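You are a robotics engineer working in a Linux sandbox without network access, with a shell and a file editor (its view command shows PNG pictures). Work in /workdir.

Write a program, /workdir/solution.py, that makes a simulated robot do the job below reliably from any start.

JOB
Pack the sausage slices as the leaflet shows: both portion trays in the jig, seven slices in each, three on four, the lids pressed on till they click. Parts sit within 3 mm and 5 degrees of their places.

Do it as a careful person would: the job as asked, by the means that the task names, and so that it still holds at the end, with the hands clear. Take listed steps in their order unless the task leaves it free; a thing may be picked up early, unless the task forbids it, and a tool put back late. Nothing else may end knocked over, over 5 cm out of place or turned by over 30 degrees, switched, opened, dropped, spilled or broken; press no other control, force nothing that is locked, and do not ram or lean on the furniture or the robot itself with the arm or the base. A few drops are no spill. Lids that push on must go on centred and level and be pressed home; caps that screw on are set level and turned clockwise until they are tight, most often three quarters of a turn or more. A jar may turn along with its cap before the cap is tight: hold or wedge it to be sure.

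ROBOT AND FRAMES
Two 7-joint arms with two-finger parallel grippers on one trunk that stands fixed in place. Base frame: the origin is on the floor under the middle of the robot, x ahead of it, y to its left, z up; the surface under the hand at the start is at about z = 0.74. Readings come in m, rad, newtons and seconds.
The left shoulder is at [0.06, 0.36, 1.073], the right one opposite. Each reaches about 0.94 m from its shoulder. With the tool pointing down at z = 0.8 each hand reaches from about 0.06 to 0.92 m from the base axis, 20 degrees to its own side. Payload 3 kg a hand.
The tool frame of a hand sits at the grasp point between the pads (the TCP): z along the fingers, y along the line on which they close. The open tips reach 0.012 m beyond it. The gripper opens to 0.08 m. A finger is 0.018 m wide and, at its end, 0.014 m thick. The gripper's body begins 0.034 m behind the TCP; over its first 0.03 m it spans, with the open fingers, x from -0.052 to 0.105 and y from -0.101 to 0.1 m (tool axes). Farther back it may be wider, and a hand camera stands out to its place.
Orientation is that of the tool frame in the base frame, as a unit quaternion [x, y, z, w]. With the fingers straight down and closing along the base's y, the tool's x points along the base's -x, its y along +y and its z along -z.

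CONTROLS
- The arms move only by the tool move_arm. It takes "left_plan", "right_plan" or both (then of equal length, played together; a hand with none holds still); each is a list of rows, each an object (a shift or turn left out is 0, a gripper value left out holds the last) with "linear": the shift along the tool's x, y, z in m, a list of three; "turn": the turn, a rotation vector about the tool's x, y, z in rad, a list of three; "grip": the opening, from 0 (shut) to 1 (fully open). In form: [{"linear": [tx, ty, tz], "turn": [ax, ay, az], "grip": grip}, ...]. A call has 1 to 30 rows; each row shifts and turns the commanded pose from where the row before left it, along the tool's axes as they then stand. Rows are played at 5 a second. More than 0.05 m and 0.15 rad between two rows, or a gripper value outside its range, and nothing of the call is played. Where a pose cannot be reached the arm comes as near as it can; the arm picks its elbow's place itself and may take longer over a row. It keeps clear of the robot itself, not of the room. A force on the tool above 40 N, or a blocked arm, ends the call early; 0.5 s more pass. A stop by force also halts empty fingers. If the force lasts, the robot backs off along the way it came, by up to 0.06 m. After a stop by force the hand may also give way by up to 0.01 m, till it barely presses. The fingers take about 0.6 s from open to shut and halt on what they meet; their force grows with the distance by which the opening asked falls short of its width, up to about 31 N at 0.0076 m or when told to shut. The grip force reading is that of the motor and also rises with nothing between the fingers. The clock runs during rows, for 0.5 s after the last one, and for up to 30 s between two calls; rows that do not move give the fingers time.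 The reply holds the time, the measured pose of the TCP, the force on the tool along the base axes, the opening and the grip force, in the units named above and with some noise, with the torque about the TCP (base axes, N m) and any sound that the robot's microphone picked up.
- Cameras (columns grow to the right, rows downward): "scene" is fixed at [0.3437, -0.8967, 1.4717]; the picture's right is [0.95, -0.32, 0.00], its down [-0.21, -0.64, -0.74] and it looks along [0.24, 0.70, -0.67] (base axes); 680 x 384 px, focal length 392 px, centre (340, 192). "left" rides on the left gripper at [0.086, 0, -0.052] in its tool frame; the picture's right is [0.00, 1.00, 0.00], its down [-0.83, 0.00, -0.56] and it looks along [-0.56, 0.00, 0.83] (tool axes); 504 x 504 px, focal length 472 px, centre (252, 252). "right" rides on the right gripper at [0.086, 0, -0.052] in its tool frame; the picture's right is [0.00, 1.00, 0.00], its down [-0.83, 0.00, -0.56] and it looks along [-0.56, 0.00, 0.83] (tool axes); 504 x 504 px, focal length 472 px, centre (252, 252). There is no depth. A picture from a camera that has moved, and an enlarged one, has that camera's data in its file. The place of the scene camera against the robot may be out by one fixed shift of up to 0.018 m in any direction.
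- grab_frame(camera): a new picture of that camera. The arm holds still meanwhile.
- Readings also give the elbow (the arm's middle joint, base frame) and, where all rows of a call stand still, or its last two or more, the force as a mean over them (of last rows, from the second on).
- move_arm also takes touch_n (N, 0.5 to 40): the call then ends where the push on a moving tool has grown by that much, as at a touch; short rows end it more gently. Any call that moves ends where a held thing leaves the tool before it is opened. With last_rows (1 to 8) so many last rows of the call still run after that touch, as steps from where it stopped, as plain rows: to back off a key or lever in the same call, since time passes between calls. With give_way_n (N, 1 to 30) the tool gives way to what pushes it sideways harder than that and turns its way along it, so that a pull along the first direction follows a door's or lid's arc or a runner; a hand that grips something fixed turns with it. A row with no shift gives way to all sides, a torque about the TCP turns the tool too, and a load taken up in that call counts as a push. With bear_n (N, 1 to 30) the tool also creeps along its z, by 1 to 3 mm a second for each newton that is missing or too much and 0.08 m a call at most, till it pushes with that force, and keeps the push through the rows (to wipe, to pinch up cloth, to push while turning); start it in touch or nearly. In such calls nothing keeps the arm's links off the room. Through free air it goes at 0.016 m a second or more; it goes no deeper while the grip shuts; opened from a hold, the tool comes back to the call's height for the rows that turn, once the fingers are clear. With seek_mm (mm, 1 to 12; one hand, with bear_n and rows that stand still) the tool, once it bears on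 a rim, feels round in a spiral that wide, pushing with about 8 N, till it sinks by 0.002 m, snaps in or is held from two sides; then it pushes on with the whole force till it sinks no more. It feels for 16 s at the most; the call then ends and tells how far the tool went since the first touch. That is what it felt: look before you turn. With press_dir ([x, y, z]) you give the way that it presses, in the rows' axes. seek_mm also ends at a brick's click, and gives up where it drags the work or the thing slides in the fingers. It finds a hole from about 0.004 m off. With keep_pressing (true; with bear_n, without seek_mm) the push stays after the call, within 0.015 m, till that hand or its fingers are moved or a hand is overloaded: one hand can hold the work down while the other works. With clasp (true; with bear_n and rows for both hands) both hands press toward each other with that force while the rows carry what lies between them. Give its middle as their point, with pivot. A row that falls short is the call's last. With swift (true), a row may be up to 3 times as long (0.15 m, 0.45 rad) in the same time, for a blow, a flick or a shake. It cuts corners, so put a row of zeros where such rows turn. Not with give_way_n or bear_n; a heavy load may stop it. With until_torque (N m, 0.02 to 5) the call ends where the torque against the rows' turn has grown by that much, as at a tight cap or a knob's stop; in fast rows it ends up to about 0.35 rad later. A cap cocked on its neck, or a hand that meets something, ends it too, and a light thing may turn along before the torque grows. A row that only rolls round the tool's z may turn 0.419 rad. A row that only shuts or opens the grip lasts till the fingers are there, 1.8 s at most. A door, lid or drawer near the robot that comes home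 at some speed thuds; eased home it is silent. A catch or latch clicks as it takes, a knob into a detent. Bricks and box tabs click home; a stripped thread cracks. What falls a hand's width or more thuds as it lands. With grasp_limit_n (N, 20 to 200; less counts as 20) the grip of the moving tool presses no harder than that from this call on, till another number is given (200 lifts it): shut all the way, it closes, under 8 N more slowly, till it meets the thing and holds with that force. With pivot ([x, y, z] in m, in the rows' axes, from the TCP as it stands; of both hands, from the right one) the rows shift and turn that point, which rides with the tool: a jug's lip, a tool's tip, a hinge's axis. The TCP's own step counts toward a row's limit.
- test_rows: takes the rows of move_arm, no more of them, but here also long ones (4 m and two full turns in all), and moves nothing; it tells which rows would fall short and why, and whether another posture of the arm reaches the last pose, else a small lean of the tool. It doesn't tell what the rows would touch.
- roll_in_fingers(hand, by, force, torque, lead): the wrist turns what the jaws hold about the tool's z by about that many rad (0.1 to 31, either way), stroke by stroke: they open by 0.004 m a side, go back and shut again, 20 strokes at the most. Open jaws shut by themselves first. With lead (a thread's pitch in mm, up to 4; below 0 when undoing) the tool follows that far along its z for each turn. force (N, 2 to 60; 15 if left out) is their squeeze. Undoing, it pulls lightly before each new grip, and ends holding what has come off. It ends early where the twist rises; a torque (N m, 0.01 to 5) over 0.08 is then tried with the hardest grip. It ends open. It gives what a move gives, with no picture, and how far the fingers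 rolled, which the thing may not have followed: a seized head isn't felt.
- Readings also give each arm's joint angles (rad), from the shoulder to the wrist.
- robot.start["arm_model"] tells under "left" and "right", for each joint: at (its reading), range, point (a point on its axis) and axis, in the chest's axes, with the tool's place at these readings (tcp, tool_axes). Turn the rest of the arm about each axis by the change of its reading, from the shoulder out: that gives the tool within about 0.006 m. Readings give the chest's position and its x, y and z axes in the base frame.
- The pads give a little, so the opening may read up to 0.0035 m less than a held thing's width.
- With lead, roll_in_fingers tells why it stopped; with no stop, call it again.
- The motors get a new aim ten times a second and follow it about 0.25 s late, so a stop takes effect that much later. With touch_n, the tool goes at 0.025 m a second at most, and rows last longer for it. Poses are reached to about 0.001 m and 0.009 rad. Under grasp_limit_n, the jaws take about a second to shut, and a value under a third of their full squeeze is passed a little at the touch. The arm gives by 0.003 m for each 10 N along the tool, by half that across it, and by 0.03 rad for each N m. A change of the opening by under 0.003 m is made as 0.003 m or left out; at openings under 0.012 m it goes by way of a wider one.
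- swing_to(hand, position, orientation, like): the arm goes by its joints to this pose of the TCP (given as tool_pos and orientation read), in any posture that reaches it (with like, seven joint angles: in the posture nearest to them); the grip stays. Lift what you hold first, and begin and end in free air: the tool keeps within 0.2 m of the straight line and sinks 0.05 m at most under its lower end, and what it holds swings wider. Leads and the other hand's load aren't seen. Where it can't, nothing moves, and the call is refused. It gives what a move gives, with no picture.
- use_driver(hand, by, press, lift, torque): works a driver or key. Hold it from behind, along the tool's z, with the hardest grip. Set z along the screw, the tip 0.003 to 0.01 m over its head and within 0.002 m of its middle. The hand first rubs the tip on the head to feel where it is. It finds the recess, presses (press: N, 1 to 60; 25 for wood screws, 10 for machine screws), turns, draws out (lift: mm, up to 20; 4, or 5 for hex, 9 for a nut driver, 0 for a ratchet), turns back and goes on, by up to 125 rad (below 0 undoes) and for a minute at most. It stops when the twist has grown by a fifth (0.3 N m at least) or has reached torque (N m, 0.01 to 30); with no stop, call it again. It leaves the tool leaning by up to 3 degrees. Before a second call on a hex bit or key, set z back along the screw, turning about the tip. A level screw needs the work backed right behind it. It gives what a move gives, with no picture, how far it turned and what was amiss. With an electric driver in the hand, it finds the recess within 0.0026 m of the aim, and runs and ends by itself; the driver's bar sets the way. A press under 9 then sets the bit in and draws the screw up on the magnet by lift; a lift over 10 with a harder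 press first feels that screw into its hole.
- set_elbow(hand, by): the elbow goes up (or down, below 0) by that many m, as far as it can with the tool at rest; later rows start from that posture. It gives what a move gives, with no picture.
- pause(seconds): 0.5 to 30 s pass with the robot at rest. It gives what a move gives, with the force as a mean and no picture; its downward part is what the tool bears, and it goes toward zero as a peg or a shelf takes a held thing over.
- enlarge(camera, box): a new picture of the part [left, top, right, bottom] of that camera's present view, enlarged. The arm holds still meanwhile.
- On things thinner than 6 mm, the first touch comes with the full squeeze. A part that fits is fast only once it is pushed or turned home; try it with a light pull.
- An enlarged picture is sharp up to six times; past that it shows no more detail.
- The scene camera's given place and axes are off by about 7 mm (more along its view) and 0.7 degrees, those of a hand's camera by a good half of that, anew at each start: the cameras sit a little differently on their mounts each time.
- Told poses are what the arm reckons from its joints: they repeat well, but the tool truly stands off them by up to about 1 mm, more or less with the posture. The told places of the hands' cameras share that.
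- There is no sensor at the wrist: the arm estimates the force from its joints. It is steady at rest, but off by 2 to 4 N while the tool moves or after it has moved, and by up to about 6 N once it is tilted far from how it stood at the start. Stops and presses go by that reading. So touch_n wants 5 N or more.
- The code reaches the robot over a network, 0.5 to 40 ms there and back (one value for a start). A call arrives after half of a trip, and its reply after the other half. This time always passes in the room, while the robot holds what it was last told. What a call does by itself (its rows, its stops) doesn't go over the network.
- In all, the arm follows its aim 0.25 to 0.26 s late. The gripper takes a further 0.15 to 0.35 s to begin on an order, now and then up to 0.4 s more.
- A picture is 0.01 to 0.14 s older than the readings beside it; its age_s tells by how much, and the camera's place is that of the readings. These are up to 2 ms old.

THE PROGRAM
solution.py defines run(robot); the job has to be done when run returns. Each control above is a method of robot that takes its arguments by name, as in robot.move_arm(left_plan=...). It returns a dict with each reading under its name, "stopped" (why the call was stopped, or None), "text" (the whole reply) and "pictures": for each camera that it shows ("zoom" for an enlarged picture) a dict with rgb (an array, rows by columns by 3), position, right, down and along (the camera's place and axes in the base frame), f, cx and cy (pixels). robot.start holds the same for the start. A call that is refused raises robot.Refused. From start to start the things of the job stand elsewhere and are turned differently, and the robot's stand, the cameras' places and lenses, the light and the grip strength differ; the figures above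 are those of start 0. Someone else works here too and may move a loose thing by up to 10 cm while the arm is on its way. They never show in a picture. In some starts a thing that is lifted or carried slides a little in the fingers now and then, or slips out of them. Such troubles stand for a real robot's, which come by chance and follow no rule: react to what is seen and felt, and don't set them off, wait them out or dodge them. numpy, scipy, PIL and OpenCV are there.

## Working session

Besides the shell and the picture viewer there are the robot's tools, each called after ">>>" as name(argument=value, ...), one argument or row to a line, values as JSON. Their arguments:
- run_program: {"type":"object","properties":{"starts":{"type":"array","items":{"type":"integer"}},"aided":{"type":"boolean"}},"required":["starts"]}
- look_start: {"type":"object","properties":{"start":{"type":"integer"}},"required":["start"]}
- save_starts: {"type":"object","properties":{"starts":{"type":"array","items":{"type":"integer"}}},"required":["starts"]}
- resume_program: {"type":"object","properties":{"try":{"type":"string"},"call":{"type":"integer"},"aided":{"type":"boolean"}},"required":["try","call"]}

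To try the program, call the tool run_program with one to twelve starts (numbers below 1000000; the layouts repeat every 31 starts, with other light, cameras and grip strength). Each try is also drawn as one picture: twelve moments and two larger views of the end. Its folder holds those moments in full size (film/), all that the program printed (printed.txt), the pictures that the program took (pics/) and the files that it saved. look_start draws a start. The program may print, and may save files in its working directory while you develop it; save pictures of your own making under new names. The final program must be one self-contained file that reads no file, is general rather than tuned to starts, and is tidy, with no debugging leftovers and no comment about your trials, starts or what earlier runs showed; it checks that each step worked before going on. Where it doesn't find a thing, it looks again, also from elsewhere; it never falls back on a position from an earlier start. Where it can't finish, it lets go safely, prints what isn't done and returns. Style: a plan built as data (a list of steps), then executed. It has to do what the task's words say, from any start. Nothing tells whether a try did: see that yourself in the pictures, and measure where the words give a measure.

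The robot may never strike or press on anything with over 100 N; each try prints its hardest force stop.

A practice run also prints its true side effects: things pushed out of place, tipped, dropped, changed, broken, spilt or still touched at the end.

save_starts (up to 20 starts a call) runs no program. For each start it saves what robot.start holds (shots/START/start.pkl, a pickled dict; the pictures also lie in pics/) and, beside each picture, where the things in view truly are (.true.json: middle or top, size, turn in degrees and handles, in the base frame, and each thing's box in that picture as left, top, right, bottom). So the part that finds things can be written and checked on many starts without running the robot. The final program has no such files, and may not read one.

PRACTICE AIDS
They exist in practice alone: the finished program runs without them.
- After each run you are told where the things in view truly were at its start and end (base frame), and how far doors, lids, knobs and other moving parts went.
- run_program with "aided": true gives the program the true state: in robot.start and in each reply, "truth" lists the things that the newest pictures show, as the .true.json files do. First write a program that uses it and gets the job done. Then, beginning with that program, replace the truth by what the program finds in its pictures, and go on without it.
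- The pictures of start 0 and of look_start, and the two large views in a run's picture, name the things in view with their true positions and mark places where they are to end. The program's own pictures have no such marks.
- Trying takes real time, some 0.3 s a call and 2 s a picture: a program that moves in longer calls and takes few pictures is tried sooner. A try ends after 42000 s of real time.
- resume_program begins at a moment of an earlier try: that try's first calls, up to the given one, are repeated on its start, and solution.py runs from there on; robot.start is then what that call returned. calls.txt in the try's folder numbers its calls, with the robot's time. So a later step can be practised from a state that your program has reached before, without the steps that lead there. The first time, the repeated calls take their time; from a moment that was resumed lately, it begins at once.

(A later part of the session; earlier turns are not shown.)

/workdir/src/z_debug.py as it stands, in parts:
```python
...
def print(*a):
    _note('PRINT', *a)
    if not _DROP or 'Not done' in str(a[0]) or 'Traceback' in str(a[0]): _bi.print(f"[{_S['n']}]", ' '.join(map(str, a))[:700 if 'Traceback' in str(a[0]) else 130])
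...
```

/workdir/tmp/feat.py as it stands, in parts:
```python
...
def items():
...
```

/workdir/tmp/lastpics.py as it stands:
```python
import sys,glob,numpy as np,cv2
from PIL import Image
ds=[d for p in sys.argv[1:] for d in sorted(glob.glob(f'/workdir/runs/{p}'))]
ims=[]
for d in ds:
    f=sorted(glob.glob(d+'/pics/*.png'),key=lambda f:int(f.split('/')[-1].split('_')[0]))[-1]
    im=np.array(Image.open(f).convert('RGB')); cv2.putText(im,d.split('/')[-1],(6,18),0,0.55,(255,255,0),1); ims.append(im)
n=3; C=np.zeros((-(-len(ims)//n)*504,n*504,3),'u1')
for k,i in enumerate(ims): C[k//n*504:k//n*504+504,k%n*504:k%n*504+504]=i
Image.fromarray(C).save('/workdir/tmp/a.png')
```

View /workdir/tmp/a.png

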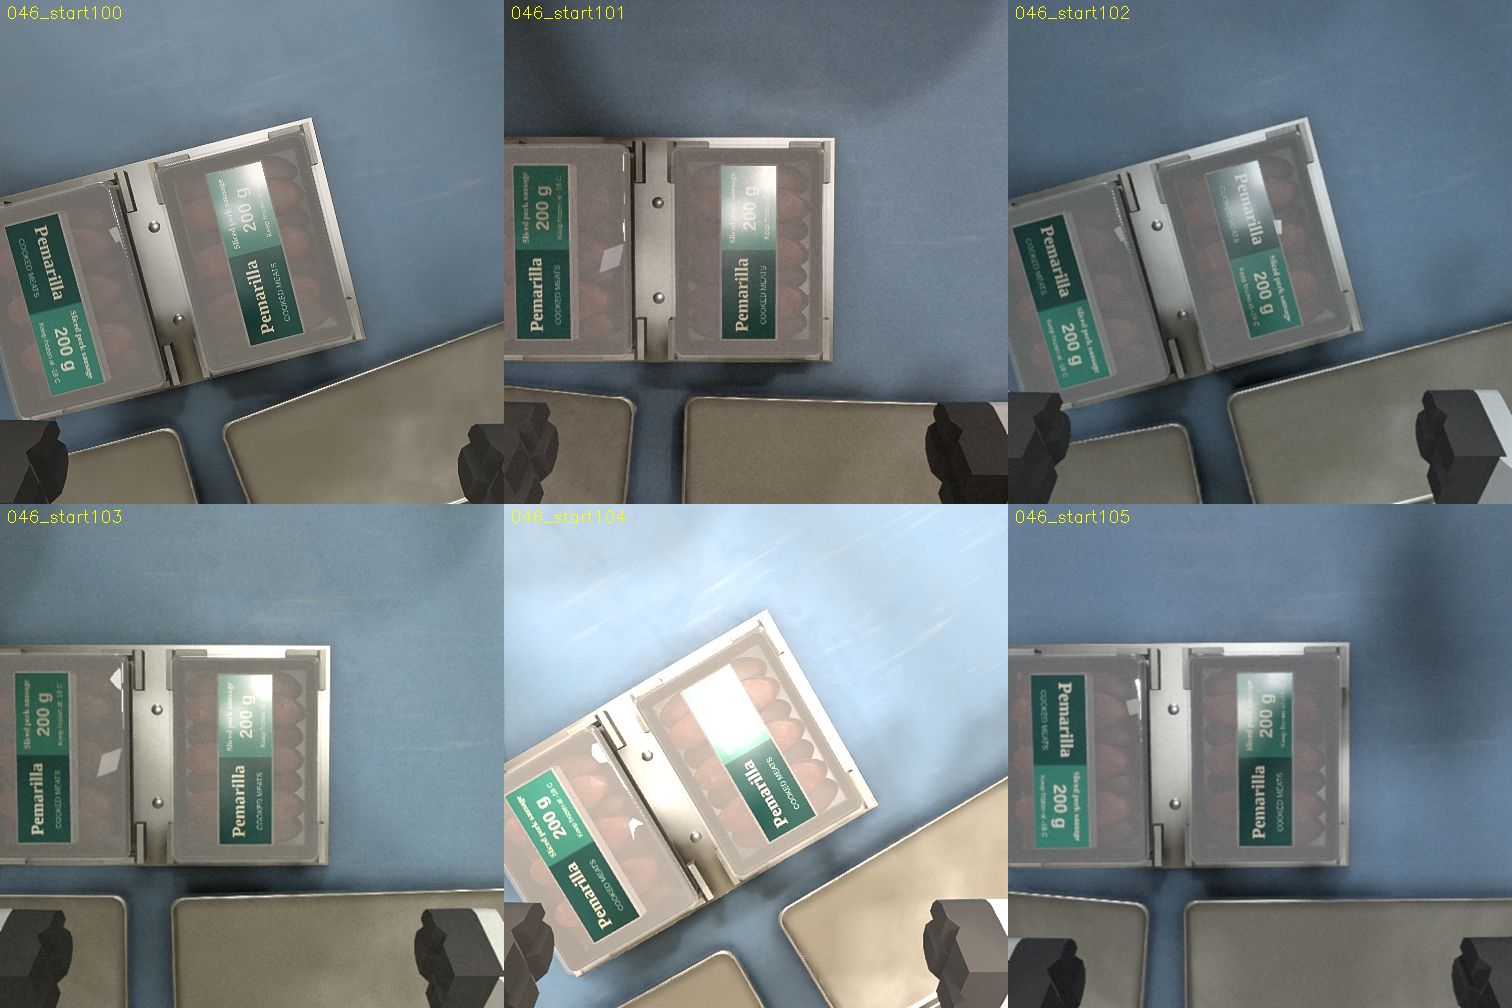

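>>> run_program(
  starts=[106,107,108,109,110,111],
)

```text
start 106: the program ran to its end; ended at 1079 s after 656 calls; force stops 0; side effects: none; picture: runs/047_start106/film.png
truly, at the start (base frame, m): portion tray middle [0.561, 0.098, 0.756], turned -81.0 degrees; frozen sausage slice middle [0.821, 0.295, 0.749], turned -1.0 degrees; frozen sausage slice middle [0.816, 0.234, 0.749], turned 177.0 degrees; frozen sausage slice middle [0.825, 0.173, 0.749], turned 4.0 degrees; frozen sausage slice middle [0.825, 0.112, 0.749], turned -177.0 degrees; frozen sausage slice middle [0.824, 0.051, 0.749], turned 4.0 degrees; frozen sausage slice middle [0.829, -0.01, 0.749], turned 177.0 degrees; frozen sausage slice middle [0.829, -0.071, 0.749], turned -3.0 degrees; portion tray middle [0.645, -0.386, 0.756], turned 8.0 degrees; frozen sausage slice middle [0.822, -0.194, 0.749], turned 5.0 degrees; frozen sausage slice middle [0.82, -0.255, 0.749], turned -175.0 degrees; frozen sausage slice middle [0.823, -0.316, 0.749], turned 1.0 degrees; frozen sausage slice middle [0.832, -0.377, 0.749], turned -179.0 degrees; frozen sausage slice middle [0.83, -0.438, 0.749], turned -2.0 degrees; frozen sausage slice middle [0.835, -0.499, 0.749], turned -178.0 degrees; frozen sausage slice middle [0.831, -0.56, 0.749], turned 4.0 degrees
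truly, at the end (base frame, m): portion tray middle [0.631, -0.053, 0.76], turned -90.0 degrees; frozen sausage slice middle [0.613, -0.053, 0.753], turned -90.0 degrees; frozen sausage slice middle [0.575, -0.054, 0.753], turned -89.0 degrees; frozen sausage slice middle [0.69, -0.052, 0.753], turned -89.0 degrees; frozen sausage slice middle [0.65, -0.053, 0.753], turned -90.0 degrees; frozen sausage slice middle [0.593, -0.053, 0.764], turned -90.0 degrees; frozen sausage slice middle [0.67, -0.052, 0.764], turned -90.0 degrees; frozen sausage slice middle [0.631, -0.052, 0.764], turned -90.0 degrees; portion tray middle [0.631, -0.205, 0.76], turned 90.0 degrees; frozen sausage slice middle [0.669, -0.204, 0.764], turned -90.0 degrees; frozen sausage slice middle [0.688, -0.204, 0.753], turned -91.0 degrees; frozen sausage slice middle [0.574, -0.204, 0.753], turned -91.0 degrees; frozen sausage slice middle [0.611, -0.204, 0.753], turned -89.0 degrees; frozen sausage slice middle [0.65, -0.204, 0.753], turned -90.0 degrees; frozen sausage slice middle [0.593, -0.204, 0.764], turned -89.0 degrees; frozen sausage slice middle [0.632, -0.204, 0.764], turned -91.0 degrees

start 107: the program ran to its end; ended at 1057 s after 646 calls; force stops 0; side effects: none; picture: runs/047_start107/film.png
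truly, at the start (base frame, m): portion tray middle [0.581, 0.228, 0.756], turned -92.0 degrees; frozen sausage slice middle [0.813, 0.434, 0.749], turned -2.0 degrees; frozen sausage slice middle [0.807, 0.373, 0.749], turned 176.0 degrees; frozen sausage slice middle [0.815, 0.312, 0.749], turned 3.0 degrees; frozen sausage slice middle [0.814, 0.251, 0.749], turned -178.0 degrees; frozen sausage slice middle [0.812, 0.19, 0.749], turned 3.0 degrees; frozen sausage slice middle [0.817, 0.129, 0.749], turned 176.0 degrees; frozen sausage slice middle [0.816, 0.068, 0.749], turned -4.0 degrees; portion tray middle [0.5, -0.263, 0.756], turned 135.0 degrees; frozen sausage slice middle [0.823, -0.091, 0.749], turned 4.0 degrees; frozen sausage slice middle [0.82, -0.152, 0.749], turned -176.0 degrees; frozen sausage slice middle [0.822, -0.213, 0.749], turned 0.0 degrees; frozen sausage slice middle [0.829, -0.274, 0.749], turned 180.0 degrees; frozen sausage slice middle [0.826, -0.335, 0.749], turned -3.0 degrees; frozen sausage slice middle [0.83, -0.396, 0.749], turned -179.0 degrees; frozen sausage slice middle [0.824, -0.457, 0.749], turned 3.0 degrees
truly, at the end (base frame, m): portion tray middle [0.632, 0.047, 0.76], turned -90.0 degrees; frozen sausage slice middle [0.594, 0.046, 0.764], turned -90.0 degrees; frozen sausage slice middle [0.575, 0.047, 0.753], turned -89.0 degrees; frozen sausage slice middle [0.69, 0.047, 0.753], turned -90.0 degrees; frozen sausage slice middle [0.613, 0.046, 0.753], turned -91.0 degrees; frozen sausage slice middle [0.651, 0.047, 0.753], turned -90.0 degrees; frozen sausage slice middle [0.67, 0.047, 0.764], turned -90.0 degrees; frozen sausage slice middle [0.632, 0.047, 0.764], turned -89.0 degrees; portion tray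 middle [0.632, -0.104, 0.76], turned 90.0 degrees; frozen sausage slice middle [0.632, -0.105, 0.764], turned -91.0 degrees; frozen sausage slice middle [0.593, -0.104, 0.764], turned -91.0 degrees; frozen sausage slice middle [0.652, -0.104, 0.753], turned -90.0 degrees; frozen sausage slice middle [0.612, -0.104, 0.753], turned -90.0 degrees; frozen sausage slice middle [0.574, -0.104, 0.753], turned -91.0 degrees; frozen sausage slice middle [0.689, -0.104, 0.753], turned -90.0 degrees; frozen sausage slice middle [0.67, -0.105, 0.764], turned -90.0 degrees
load_tray left: a tray is no longer where it was seen

start 108: the program ran to its end; ended at 953 s after 578 calls; force stops 0; side effects: none; picture: runs/047_start108/film.png
truly, at the start (base frame, m): portion tray middle [0.482, 0.15, 0.756], turned -63.0 degrees; frozen sausage slice middle [0.772, 0.336, 0.749], turned -2.0 degrees; frozen sausage slice middle [0.766, 0.275, 0.749], turned 176.0 degrees; frozen sausage slice middle [0.774, 0.214, 0.749], turned 3.0 degrees; frozen sausage slice middle [0.773, 0.153, 0.749], turned -178.0 degrees; frozen sausage slice middle [0.771, 0.092, 0.749], turned 4.0 degrees; frozen sausage slice middle [0.775, 0.031, 0.749], turned 176.0 degrees; frozen sausage slice middle [0.775, -0.03, 0.749], turned -4.0 degrees; portion tray middle [0.495, -0.325, 0.756], turned -85.0 degrees; frozen sausage slice middle [0.771, -0.128, 0.749], turned 4.0 degrees; frozen sausage slice middle [0.767, -0.189, 0.749], turned -176.0 degrees; frozen sausage slice middle [0.768, -0.25, 0.749], turned -1.0 degrees; frozen sausage slice middle [0.776, -0.311, 0.749], turned 179.0 degrees; frozen sausage slice middle [0.771, -0.372, 0.749], turned -4.0 degrees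; frozen sausage slice middle [0.775, -0.433, 0.749], turned -180.0 degrees; frozen sausage slice middle [0.769, -0.494, 0.749], turned 2.0 degrees
truly, at the end (base frame, m): portion tray middle [0.581, -0.003, 0.76], turned -90.0 degrees; frozen sausage slice middle [0.62, -0.003, 0.764], turned -90.0 degrees; frozen sausage slice middle [0.523, -0.003, 0.753], turned -90.0 degrees; frozen sausage slice middle [0.639, -0.004, 0.753], turned -90.0 degrees; frozen sausage slice middle [0.563, -0.003, 0.753], turned -90.0 degrees; frozen sausage slice middle [0.601, -0.003, 0.753], turned -89.0 degrees; frozen sausage slice middle [0.543, -0.004, 0.764], turned -90.0 degrees; frozen sausage slice middle [0.582, -0.004, 0.764], turned -90.0 degrees; portion tray middle [0.582, -0.154, 0.76], turned -90.0 degrees; frozen sausage slice middle [0.581, -0.154, 0.764], turned -90.0 degrees; frozen sausage slice middle [0.543, -0.154, 0.764], turned -90.0 degrees; frozen sausage slice middle [0.639, -0.154, 0.753], turned -91.0 degrees; frozen sausage slice middle [0.562, -0.155, 0.753], turned -90.0 degrees; frozen sausage slice middle [0.524, -0.156, 0.753], turned -88.0 degrees; frozen sausage slice middle [0.601, -0.155, 0.753], turned -90.0 degrees; frozen sausage slice middle [0.62, -0.154, 0.764], turned -89.0 degrees

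start 109: the program ran to its end; ended at 1146 s after 692 calls; force stops 0; side effects: none; picture: runs/047_start109/film.png
truly, at the start (base frame, m): portion tray middle [0.535, 0.133, 0.756], turned -113.0 degrees; frozen sausage slice middle [0.833, 0.311, 0.749], turned -3.0 degrees; frozen sausage slice middle [0.826, 0.25, 0.749], turned 175.0 degrees; frozen sausage slice middle [0.833, 0.189, 0.749], turned 2.0 degrees; frozen sausage slice middle [0.83, 0.128, 0.749], turned -179.0 degrees; frozen sausage slice middle [0.827, 0.067, 0.749], turned 2.0 degrees; frozen sausage slice middle [0.83, 0.006, 0.749], turned 175.0 degrees; frozen sausage slice middle [0.829, -0.055, 0.749], turned -5.0 degrees; portion tray middle [0.607, -0.371, 0.756], turned 93.0 degrees; frozen sausage slice middle [0.825, -0.212, 0.749], turned 5.0 degrees; frozen sausage slice middle [0.823, -0.273, 0.749], turned -175.0 degrees; frozen sausage slice middle [0.826, -0.334, 0.749], turned 1.0 degrees; frozen sausage slice middle [0.835, -0.395, 0.749], turned -179.0 degrees; frozen sausage slice middle [0.832, -0.456, 0.749], turned -2.0 degrees; frozen sausage slice middle [0.837, -0.517, 0.749], turned -178.0 degrees; frozen sausage slice middle [0.833, -0.578, 0.749], turned 4.0 degrees
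truly, at the end (base frame, m): portion tray middle [0.632, -0.053, 0.76], turned -90.0 degrees; frozen sausage slice middle [0.69, -0.054, 0.753], turned -90.0 degrees; frozen sausage slice middle [0.574, -0.054, 0.753], turned -89.0 degrees; frozen sausage slice middle [0.613, -0.053, 0.753], turned -90.0 degrees; frozen sausage slice middle [0.651, -0.054, 0.753], turned -90.0 degrees; frozen sausage slice middle [0.593, -0.053, 0.764], turned -91.0 degrees; frozen sausage slice middle [0.671, -0.053, 0.764], turned -89.0 degrees; frozen sausage slice middle [0.632, -0.053, 0.764], turned -90.0 degrees; portion tray middle [0.632, -0.205, 0.76], turned 90.0 degrees; frozen sausage slice middle [0.593, -0.205, 0.764], turned -90.0 degrees; frozen sausage slice middle [0.689, -0.206, 0.753], turned -90.0 degrees; frozen sausage slice middle [0.575, -0.206, 0.753], turned -90.0 degrees; frozen sausage slice middle [0.613, -0.205, 0.753], turned -91.0 degrees; frozen sausage slice middle [0.651, -0.205, 0.753], turned -90.0 degrees; frozen sausage slice middle [0.67, -0.205, 0.764], turned -90.0 degrees; frozen sausage slice middle [0.632, -0.206, 0.764], turned -90.0 degrees

start 110: the program ran to its end; ended at 1059 s after 634 calls; force stops 0; side effects: none; picture: runs/047_start110/film.png
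truly, at the start (base frame, m): portion tray middle [0.596, 0.158, 0.756], turned -89.0 degrees; frozen sausage slice middle [0.772, 0.336, 0.749], turned -2.0 degrees; frozen sausage slice middle [0.766, 0.275, 0.749], turned 176.0 degrees; frozen sausage slice middle [0.774, 0.214, 0.749], turned 3.0 degrees; frozen sausage slice middle [0.773, 0.153, 0.749], turned -178.0 degrees; frozen sausage slice middle [0.771, 0.092, 0.749], turned 4.0 degrees; frozen sausage slice middle [0.775, 0.031, 0.749], turned 176.0 degrees; frozen sausage slice middle [0.775, -0.03, 0.749], turned -4.0 degrees; portion tray middle [0.546, -0.35, 0.756], turned -62.0 degrees; frozen sausage slice middle [0.771, -0.128, 0.749], turned 4.0 degrees; frozen sausage slice middle [0.767, -0.189, 0.749], turned -176.0 degrees; frozen sausage slice middle [0.768, -0.25, 0.749], turned -1.0 degrees; frozen sausage slice middle [0.776, -0.311, 0.749], turned 179.0 degrees; frozen sausage slice middle [0.771, -0.372, 0.749], turned -4.0 degrees; frozen sausage slice middle [0.775, -0.433, 0.749], turned -180.0 degrees; frozen sausage slice middle [0.769, -0.494, 0.749], turned 2.0 degrees
truly, at the end (base frame, m): portion tray middle [0.581, -0.002, 0.76], turned -90.0 degrees; frozen sausage slice middle [0.544, -0.003, 0.764], turned -90.0 degrees; frozen sausage slice middle [0.524, -0.002, 0.753], turned -90.0 degrees; frozen sausage slice middle [0.639, -0.001, 0.753], turned -89.0 degrees; frozen sausage slice middle [0.563, -0.002, 0.753], turned -90.0 degrees; frozen sausage slice middle [0.601, -0.002, 0.753], turned -89.0 degrees; frozen sausage slice middle [0.62, -0.003, 0.764], turned -90.0 degrees; frozen sausage slice middle [0.581, -0.002, 0.764], turned -89.0 degrees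; portion tray middle [0.582, -0.155, 0.76], turned -90.0 degrees; frozen sausage slice middle [0.582, -0.155, 0.764], turned -90.0 degrees; frozen sausage slice middle [0.543, -0.155, 0.764], turned -90.0 degrees; frozen sausage slice middle [0.639, -0.155, 0.753], turned -90.0 degrees; frozen sausage slice middle [0.562, -0.155, 0.753], turned -90.0 degrees; frozen sausage slice middle [0.524, -0.155, 0.753], turned -90.0 degrees; frozen sausage slice middle [0.602, -0.155, 0.753], turned -90.0 degrees; frozen sausage slice middle [0.621, -0.155, 0.764], turned -90.0 degrees
set_lid right: a lid is no longer where it was seen

start 111: the program ran to its end; ended at 1087 s after 674 calls; force stops 0; side effects: none; picture: runs/047_start111/film.png
truly, at the start (base frame, m): portion tray middle [0.604, 0.107, 0.756], turned -94.0 degrees; frozen sausage slice middle [0.837, 0.289, 0.749], turned -2.0 degrees; frozen sausage slice middle [0.83, 0.228, 0.749], turned 176.0 degrees; frozen sausage slice middle [0.838, 0.167, 0.749], turned 3.0 degrees; frozen sausage slice middle [0.836, 0.106, 0.749], turned -179.0 degrees; frozen sausage slice middle [0.833, 0.045, 0.749], turned 3.0 degrees; frozen sausage slice middle [0.837, -0.016, 0.749], turned 176.0 degrees; frozen sausage slice middle [0.836, -0.077, 0.749], turned -4.0 degrees; portion tray middle [0.607, -0.404, 0.756], turned 170.0 degrees; frozen sausage slice middle [0.812, -0.189, 0.749], turned 5.0 degrees; frozen sausage slice middle [0.81, -0.25, 0.749], turned -175.0 degrees; frozen sausage slice middle [0.812, -0.311, 0.749], turned 0.0 degrees; frozen sausage slice middle [0.821, -0.372, 0.749], turned -180.0 degrees; frozen sausage slice middle [0.817, -0.433, 0.749], turned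 -3.0 degrees; frozen sausage slice middle [0.822, -0.494, 0.749], turned -179.0 degrees; frozen sausage slice middle [0.817, -0.555, 0.749], turned 3.0 degrees
truly, at the end (base frame, m): portion tray middle [0.631, -0.054, 0.76], turned -90.0 degrees; frozen sausage slice middle [0.69, -0.053, 0.753], turned -90.0 degrees; frozen sausage slice middle [0.574, -0.054, 0.753], turned -88.0 degrees; frozen sausage slice middle [0.613, -0.053, 0.753], turned -90.0 degrees; frozen sausage slice middle [0.651, -0.054, 0.753], turned -90.0 degrees; frozen sausage slice middle [0.671, -0.053, 0.764], turned -90.0 degrees; frozen sausage slice middle [0.632, -0.053, 0.764], turned -90.0 degrees; frozen sausage slice middle [0.594, -0.053, 0.764], turned -91.0 degrees; portion tray middle [0.632, -0.206, 0.76], turned 90.0 degrees; frozen sausage slice middle [0.669, -0.205, 0.764], turned -90.0 degrees; frozen sausage slice middle [0.689, -0.206, 0.753], turned -91.0 degrees; frozen sausage slice middle [0.574, -0.205, 0.753], turned -89.0 degrees; frozen sausage slice middle [0.612, -0.206, 0.753], turned -89.0 degrees; frozen sausage slice middle [0.65, -0.205, 0.753], turned -89.0 degrees; frozen sausage slice middle [0.593, -0.205, 0.764], turned -90.0 degrees; frozen sausage slice middle [0.631, -0.205, 0.764], turned -90.0 degrees
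```

```bash
cd /workdir && for d in runs/047_*; do echo "== $d"; cat $d/printed.txt; done; ls runs/047_start106; head -3 runs/047_start106/calls.txt | cut -c1-250; grep -n -i "click\|snap\|sound" solution.py | head -20; cd tmp && python3 lastpics.py '047_*'
```

```text
== runs/047_start106
== runs/047_start107
load_tray left: a tray is no longer where it was seen
== runs/047_start108
== runs/047_start109
== runs/047_start110
set_lid right: a lid is no longer where it was seen
== runs/047_start111
calls.txt
film
film.png
pics
printed.txt
solution.py
1 2.9 s move_arm
2 4.8 s move_arm
3 4.8 s grab_frame
455:        self.clicked = False            # whether a click was heard since this was last cleared
529:        self.clicked |= bool(re.search("heard.*(snap|click)", self.reply["text"]))
677:    def clicked(self):
678:        return any(arm.clicked for arm in self.arms.values())
1174:            each.clicked = False
1177:        pose = goal if self.clicked else self.sight(arm, LID, goal, 0.19, 0.004)
1185:        """Press with the finger tips, in the middle and then toward each end, till the lid clicks."""
1188:            if self.clicked or not self.press(arm, home @ Pose([x, 0, TIP])):
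1190:        if not self.clicked:
1191:            self.lose(Step("set_lid", step.side), "the lid didn't click")
1200:            if not seated or arm.clicked or arm.reading("contact_force")[2] > 33:
```

View /workdir/tmp/a.png

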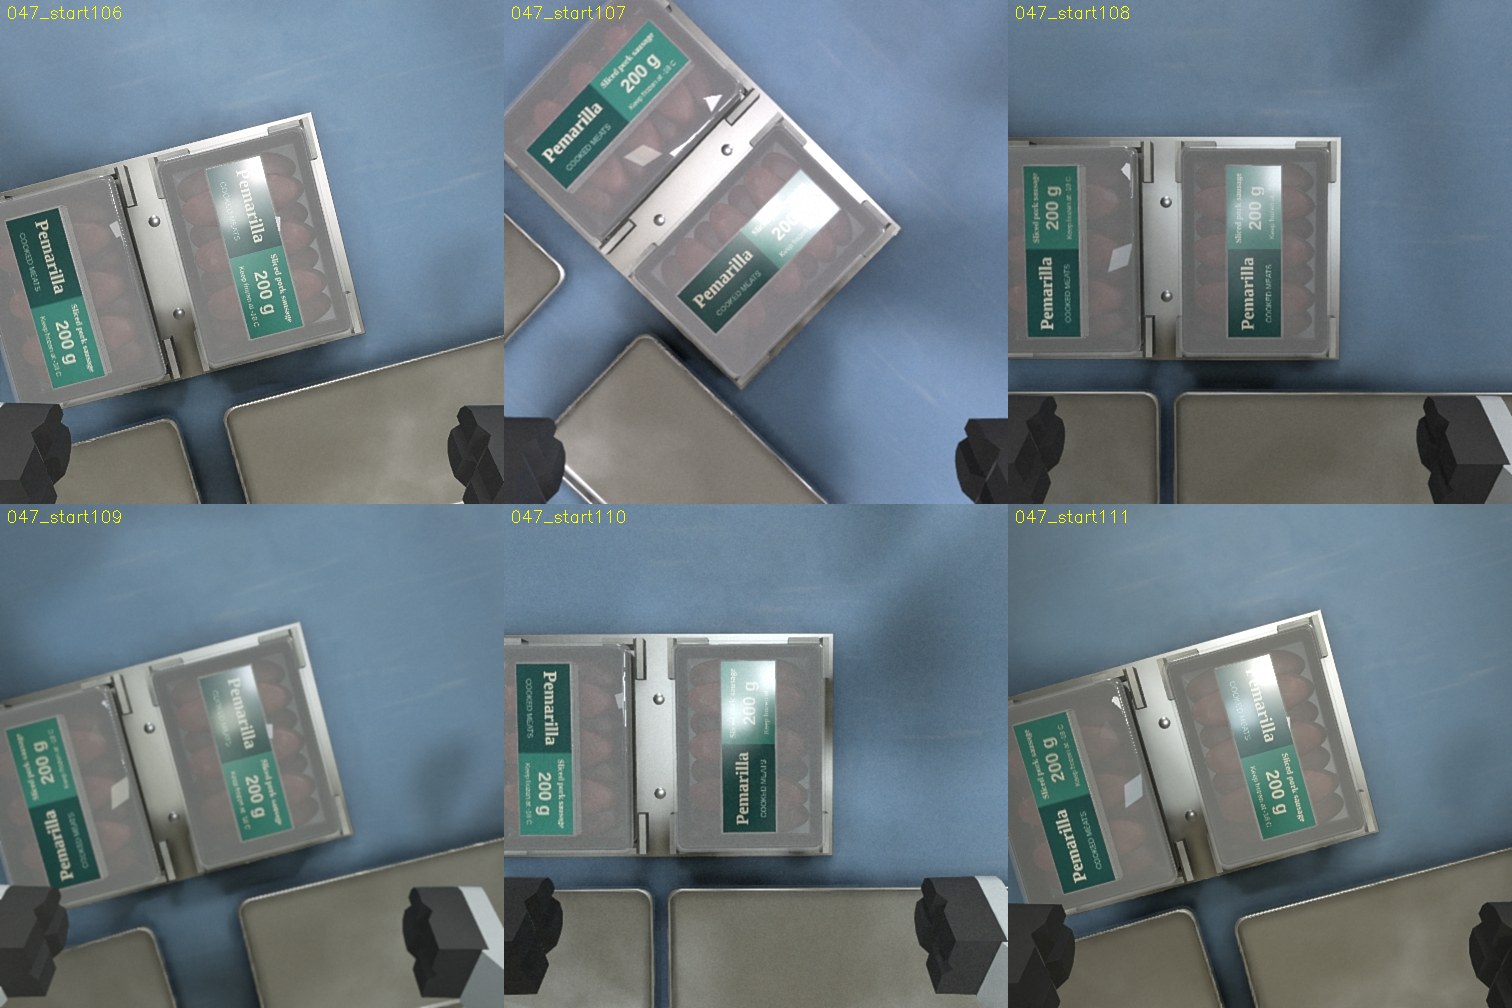

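View /workdir/runs/046_start104/film.png

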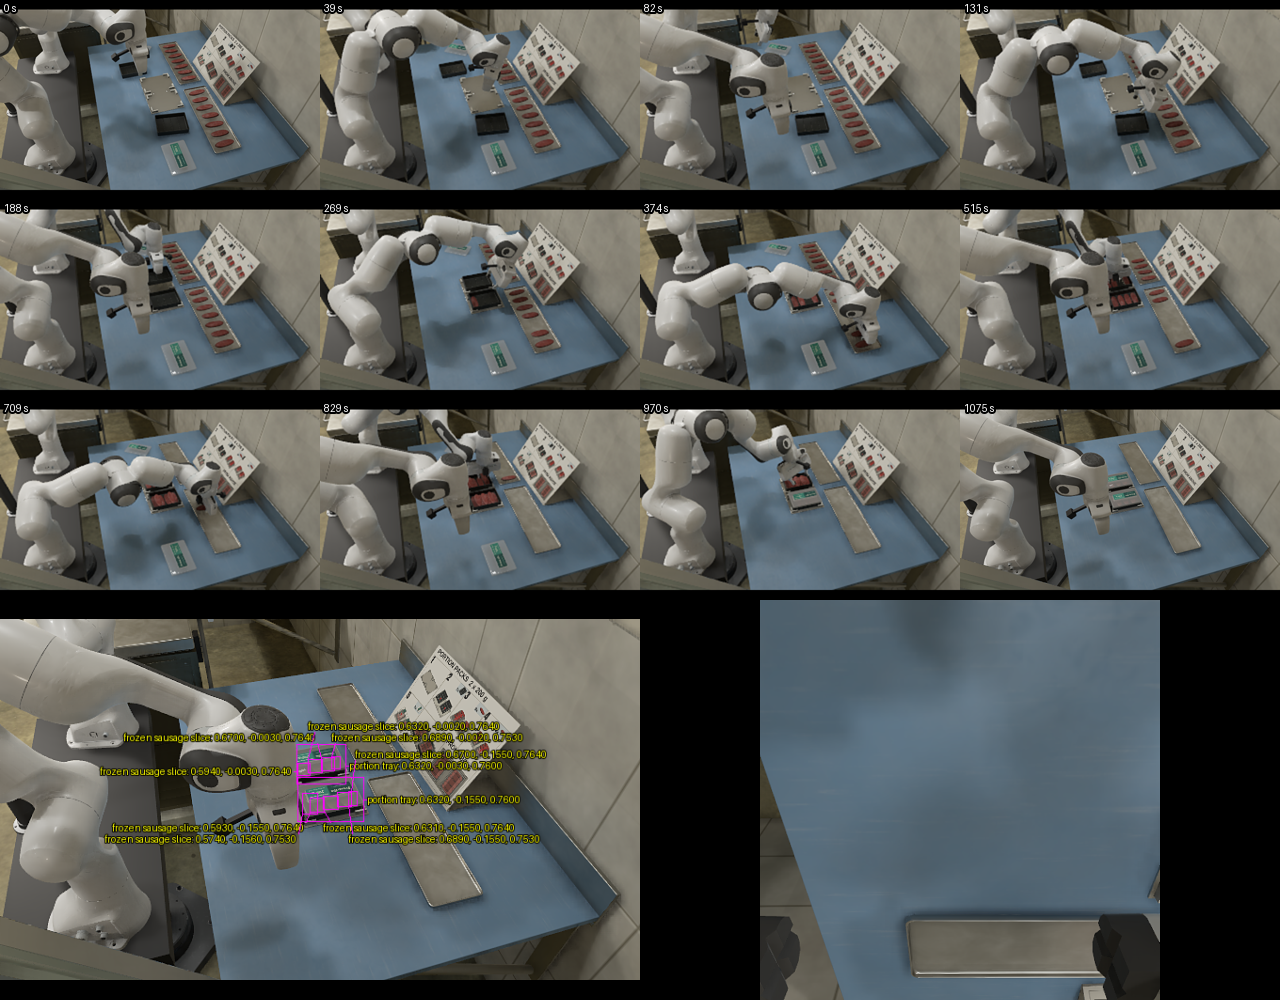

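```bash
cd /workdir/tmp && cat > meas.py <<'E'
import numpy as np
# per start: two trays, each (tray x, y), then 7 slices (x, y, z, yaw), in mm
D={
100:"632,-53|613,-52,753,-90 574,-52,753,-89 689,-52,753,-91 651,-54,753,-90 593,-53,764,-90 670,-53,764,-89 631,-53,764,-90;631,-204|670,-204,764,-90 689,-204,753,-91 575,-204,753,-89 612,-203,753,-90 650,-203,753,-89 593,-204,764,-90 631,-204,764,-90",
101:"581,-53|620,-53,764,-89 525,-52,753,-89 639,-53,753,-90 562,-52,753,-91 600,-53,753,-91 582,-53,764,-91 544,-52,764,-90;581,-205|619,-205,764,-90 544,-204,764,-91 601,-205,753,-89 561,-205,753,-90 523,-205,753,-88 639,-206,753,-91 582,-205,764,-90",
102:"631,-53|613,-53,753,-90 574,-53,753,-90 689,-54,753,-90 651,-54,753,-90 593,-53,764,-89 670,-54,764,-90 631,-53,764,-90;631,-205|631,-205,764,-89 592,-205,764,-90 688,-205,753,-90 613,-206,753,-90 574,-206,753,-88 650,-205,753,-89 669,-205,764,-89",
103:"582,-53|621,-53,764,-90 524,-54,753,-88 640,-53,753,-90 563,-53,753,-89 602,-54,753,-89 582,-54,764,-90 543,-52,764,-90;580,-206|619,-204,764,-90 638,-206,753,-91 522,-205,753,-89 599,-205,753,-90 562,-205,753,-90 542,-205,764,-90 581,-204,764,-90",
104:"632,-3|613,-3,753,-90 575,-3,753,-89 689,-2,753,-90 651,-3,753,-90 594,-3,764,-90 670,-3,764,-90 632,-2,764,-90;632,-155|631,-155,764,-90 593,-155,764,-90 689,-155,753,-91 612,-154,753,-90 574,-156,753,-90 650,-157,753,-89 670,-155,764,-90",
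105:"582,-3|620,-2,764,-89 524,-3,753,-89 640,-2,753,-90 563,-3,753,-90 601,-1,753,-89 544,-3,764,-91 582,-2,764,-89;582,-155|582,-154,764,-91 543,-154,764,-89 601,-155,753,-90 563,-155,753,-90 525,-155,753,-90 639,-154,753,-90 621,-154,764,-89",
106:"631,-53|613,-53,753,-90 575,-54,753,-89 690,-52,753,-89 650,-53,753,-90 593,-53,764,-90 670,-52,764,-90 631,-52,764,-90;631,-205|669,-204,764,-90 688,-204,753,-91 574,-204,753,-91 611,-204,753,-89 650,-204,753,-90 593,-204,764,-89 632,-204,764,-91",
107:"632,47|594,46,764,-90 575,47,753,-89 690,47,753,-90 613,46,753,-91 651,47,753,-90 670,47,764,-90 632,47,764,-89;632,-104|632,-105,764,-91 593,-104,764,-91 652,-104,753,-90 612,-104,753,-90 574,-104,753,-91 689,-104,753,-90 670,-105,764,-90",
108:"581,-3|620,-3,764,-90 523,-3,753,-90 639,-4,753,-90 563,-3,753,-90 601,-3,753,-89 543,-4,764,-90 582,-4,764,-90;582,-154|581,-154,764,-90 543,-154,764,-90 639,-154,753,-91 562,-155,753,-90 524,-156,753,-88 601,-155,753,-90 620,-154,764,-89",
109:"632,-53|690,-54,753,-90 574,-54,753,-89 613,-53,753,-90 651,-54,753,-90 593,-53,764,-91 671,-53,764,-89 632,-53,764,-90;632,-205|593,-205,764,-90 689,-206,753,-90 575,-206,753,-90 613,-205,753,-91 651,-205,753,-90 670,-205,764,-90 632,-206,764,-90",
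110:"581,-2|544,-3,764,-90 524,-2,753,-90 639,-1,753,-89 563,-2,753,-90 601,-2,753,-89 620,-3,764,-90 581,-2,764,-89;582,-155|582,-155,764,-90 543,-155,764,-90 639,-155,753,-90 562,-155,753,-90 524,-155,753,-90 602,-155,753,-90 621,-155,764,-90",
111:"631,-54|690,-53,753,-90 574,-54,753,-88 613,-53,753,-90 651,-54,753,-90 671,-53,764,-90 632,-53,764,-90 594,-53,764,-91;632,-206|669,-205,764,-90 689,-206,753,-91 574,-205,753,-89 612,-206,753,-89 650,-205,753,-89 593,-205,764,-90 631,-205,764,-90",
}
for s,t in D.items():
    packs=[(np.array(p.split('|')[0].split(','),float),np.array([q.split(',') for q in p.split('|')[1].split()],float)) for p in t.split(';')]
    c=(packs[0][0]+packs[1][0])/2
    jx=582 if c[0]<607 else 632; jy=-78.7+50*round((c[1]+78.7)/50)
    tr=ja=rel=ang=0; ok=True
    for (tray,sl),sg in zip(packs,(1,-1)):
        home=np.array([jx,jy+76*sg]); tr=max(tr,np.hypot(*(tray-home)))
        k=np.round((sl[:,0]-jx)/19.25)
        ok&=sorted(k)==[-3,-2,-1,0,1,2,3] and all(sl[:,2]==np.where(k%2,753,764))
        ja=max(ja,np.hypot(sl[:,0]-jx-19.25*k,sl[:,1]-home[1]).max())
        rel=max(rel,np.hypot(sl[:,0]-tray[0]-19.25*k,sl[:,1]-tray[1]).max())
        ang=max(ang,abs(sl[:,3]+90).max())
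    print(s,'3 on 4:',ok,'tray %.1f  slice vs jig %.1f  vs tray %.1f mm  turn %d deg'%(tr,ja,rel,ang))
E
python3 meas.py; cd ..; cmp solution.py old/clean_046.py && cmp solution.py runs/047_start111/solution.py && echo "solution.py is the file that ran"; grep -n -i "truth\|debug\|start [0-9]\|trial\|TODO\|imwrite\|pickle\|earlier run" solution.py; grep -n "print(" solution.py; sed -n 1,60p solution.py; sed -n 1290,1354p solution.py
```

```text
100 3 on 4: True tray 1.2  slice vs jig 2.1  vs tray 1.8 mm  turn 1 deg
101 3 on 4: True tray 1.0  slice vs jig 1.8  vs tray 2.0 mm  turn 2 deg
102 3 on 4: True tray 1.0  slice vs jig 1.8  vs tray 1.6 mm  turn 2 deg
103 3 on 4: True tray 2.4  slice vs jig 2.3  vs tray 2.2 mm  turn 2 deg
104 3 on 4: True tray 0.3  slice vs jig 2.6  vs tray 2.4 mm  turn 1 deg
105 3 on 4: True tray 0.3  slice vs jig 1.7  vs tray 2.0 mm  turn 1 deg
106 3 on 4: True tray 1.0  slice vs jig 1.9  vs tray 2.0 mm  turn 1 deg
107 3 on 4: True tray 0.7  slice vs jig 1.4  vs tray 1.1 mm  turn 1 deg
108 3 on 4: True tray 1.0  slice vs jig 1.5  vs tray 2.0 mm  turn 2 deg
109 3 on 4: True tray 0.3  slice vs jig 1.5  vs tray 1.2 mm  turn 1 deg
110 3 on 4: True tray 1.2  slice vs jig 1.9  vs tray 1.8 mm  turn 1 deg
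111 3 on 4: True tray 1.6  slice vs jig 1.5  vs tray 1.8 mm  turn 2 deg
solution.py is the file that ran
1349:            print(f"{describe(step)}: {trouble}")
1353:                print("Not done:", "; ".join(map(describe, packer.pending())))
"""Pack fourteen sausage slices into two lidded portion trays, as the leaflet shows.

Everything is found with the two hand cameras, by fitting the outlines of known shapes.
Lengths are in m and angles in rad; poses are in the base frame unless said otherwise.
"""
import re
from collections import Counter, namedtuple
from contextlib import suppress
from itertools import product

import cv2
import numpy as np
from scipy.ndimage import maximum_filter
from scipy.optimize import linprog
from scipy.spatial import Delaunay
from scipy.spatial.transform import Rotation

# The robot.
SHOULDER = {"left": np.array([0.06, 0.36, 1.073]), "right": np.array([0.06, -0.36, 1.073])}
SIGN = {"left": 1, "right": -1}
FULL_OPENING = 0.08
NARROW_OPENING = 0.014      # for touching and pushing with the finger tips
TIP = 0.012                 # how far the finger tips reach beyond the TCP
FINGER = 0.0144             # thickness of a finger's end
FINGER_WIDTH = 0.018

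# The workplace.
NOMINAL_TABLE = 0.74
WORK_AREA = np.array([[0.25, -0.80], [1.0, 0.70]])
PLATE = 0.004               # thickness of the jig's plate, of a tray's floor and of a steel sheet
POCKET_Y = 0.076            # from the jig's middle to a pocket's middle
TRAY_HEIGHT = 0.032
RIB_HEIGHT = 0.0045
SLICE_WIDTH, SLICE_THICKNESS = 0.034, 0.010
LID_HEIGHT = 0.022          # from the skirt's foot to the label
LID_HOME = 0.048            # from the tray's foot to the label of a lid that is pressed home
LID_OVERLAP = 0.007         # how far over its home a lid's skirt is just clear of the tray's rim
PITCH = 0.0385              # from slice to slice along a tray


class Trouble(Exception):
    """An action went wrong in a way that another attempt may mend."""


# ---------------------------------------------------------------- geometry

def rot(vector):
    return Rotation.from_rotvec(vector).as_matrix()


def rotvec(matrix):
    return Rotation.from_matrix(matrix).as_rotvec()


def wrap(angle, period=2 * np.pi):
    return (angle + period / 2) % period - period / 2


class Pose:
    """A rigid frame: its origin p and its axes, the columns of R."""
        else:
            self.drag(thing, self.room_for(thing))

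    def check_pack(self, side):
        """Look down into an open pack, and nudge the slices that aren't well within their bounds."""
        pack, nudges = self.pack(side), Counter()
        slices = [step for step in pack if step.action == "lay_slice"]
        while pack:
            view = self.look_at_pack(side, 0.02, 0.215)
            self.measure_tray(view, Step("load_tray", side))
            off = [step for step in slices if self.measure_slice(view, step) > GOOD_FIT and nudges[step] < 3]
            if not off:
                break
            nudges[off[0]] += 1
            self.drag(pack[off[0]], [self.place(off[0]) @ pack[off[0]].pose.inverse()])
        for step in nudges:
            if misfit(pack[step].pose, self.place(step)) > 1:
                self.lose(step, "a slice won't stay in its place")

    def measure_tray(self, view, step):
        result = measure([view], TRAY, self.place(step), 0.005)
        if result.good(0.5, 0.6):
            self.seats[step.side] = result.pose
        elif len(self.pack(step.side)) == 1:
            self.lose(step, "the tray isn't seen in its pocket")
        self.done[step].pose = self.seats[step.side]

    def measure_slice(self, view, step):
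        """Measure a packed slice, unless another lies on it; returns its misfit."""
        thing = self.done[step]
        thing.pose = goal = self.place(step)
        if not any(step._replace(layer=step.layer + 1, index=step.index + half) in self.done for half in (-0.5, 0.5)):
            guesses = [goal @ Pose([0, y, 0]) for y in (0, 0.005, -0.005)]
            result = best_fit([view], SLICE, guesses, [0.006, 0.006, 0, 0, 0, 0.1], 0.005)
            if not result.good(0.5, 0.45):
                self.lose(step, "a slice isn't seen in its place")
            thing.pose = result.pose
        return misfit(thing.pose, goal)

    def give_up(self):
        """Lay down what is held, right where it is, and take the hands away."""
        if self.load:
            with suppress(Trouble):
                self.load.arm.feel(self.load.arm.hand.at(self.table + TIP))
                self.release()
        for arm in self.arms.values():
            with suppress(Trouble):
                self.park(arm)


def run(robot):
    packer = Packer(robot)
    while packer.pending():
        try:
            packer.put_right()
            step = packer.pending()[0]
            packer.done[step] = getattr(packer, step.action)(step)
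        except Trouble as trouble:
            step = packer.pending()[0]
            print(f"{describe(step)}: {trouble}")
            packer.troubles[step] += 1
            if packer.troubles[step] > MOST_TROUBLES:
                packer.give_up()
                print("Not done:", "; ".join(map(describe, packer.pending())))
                return
```

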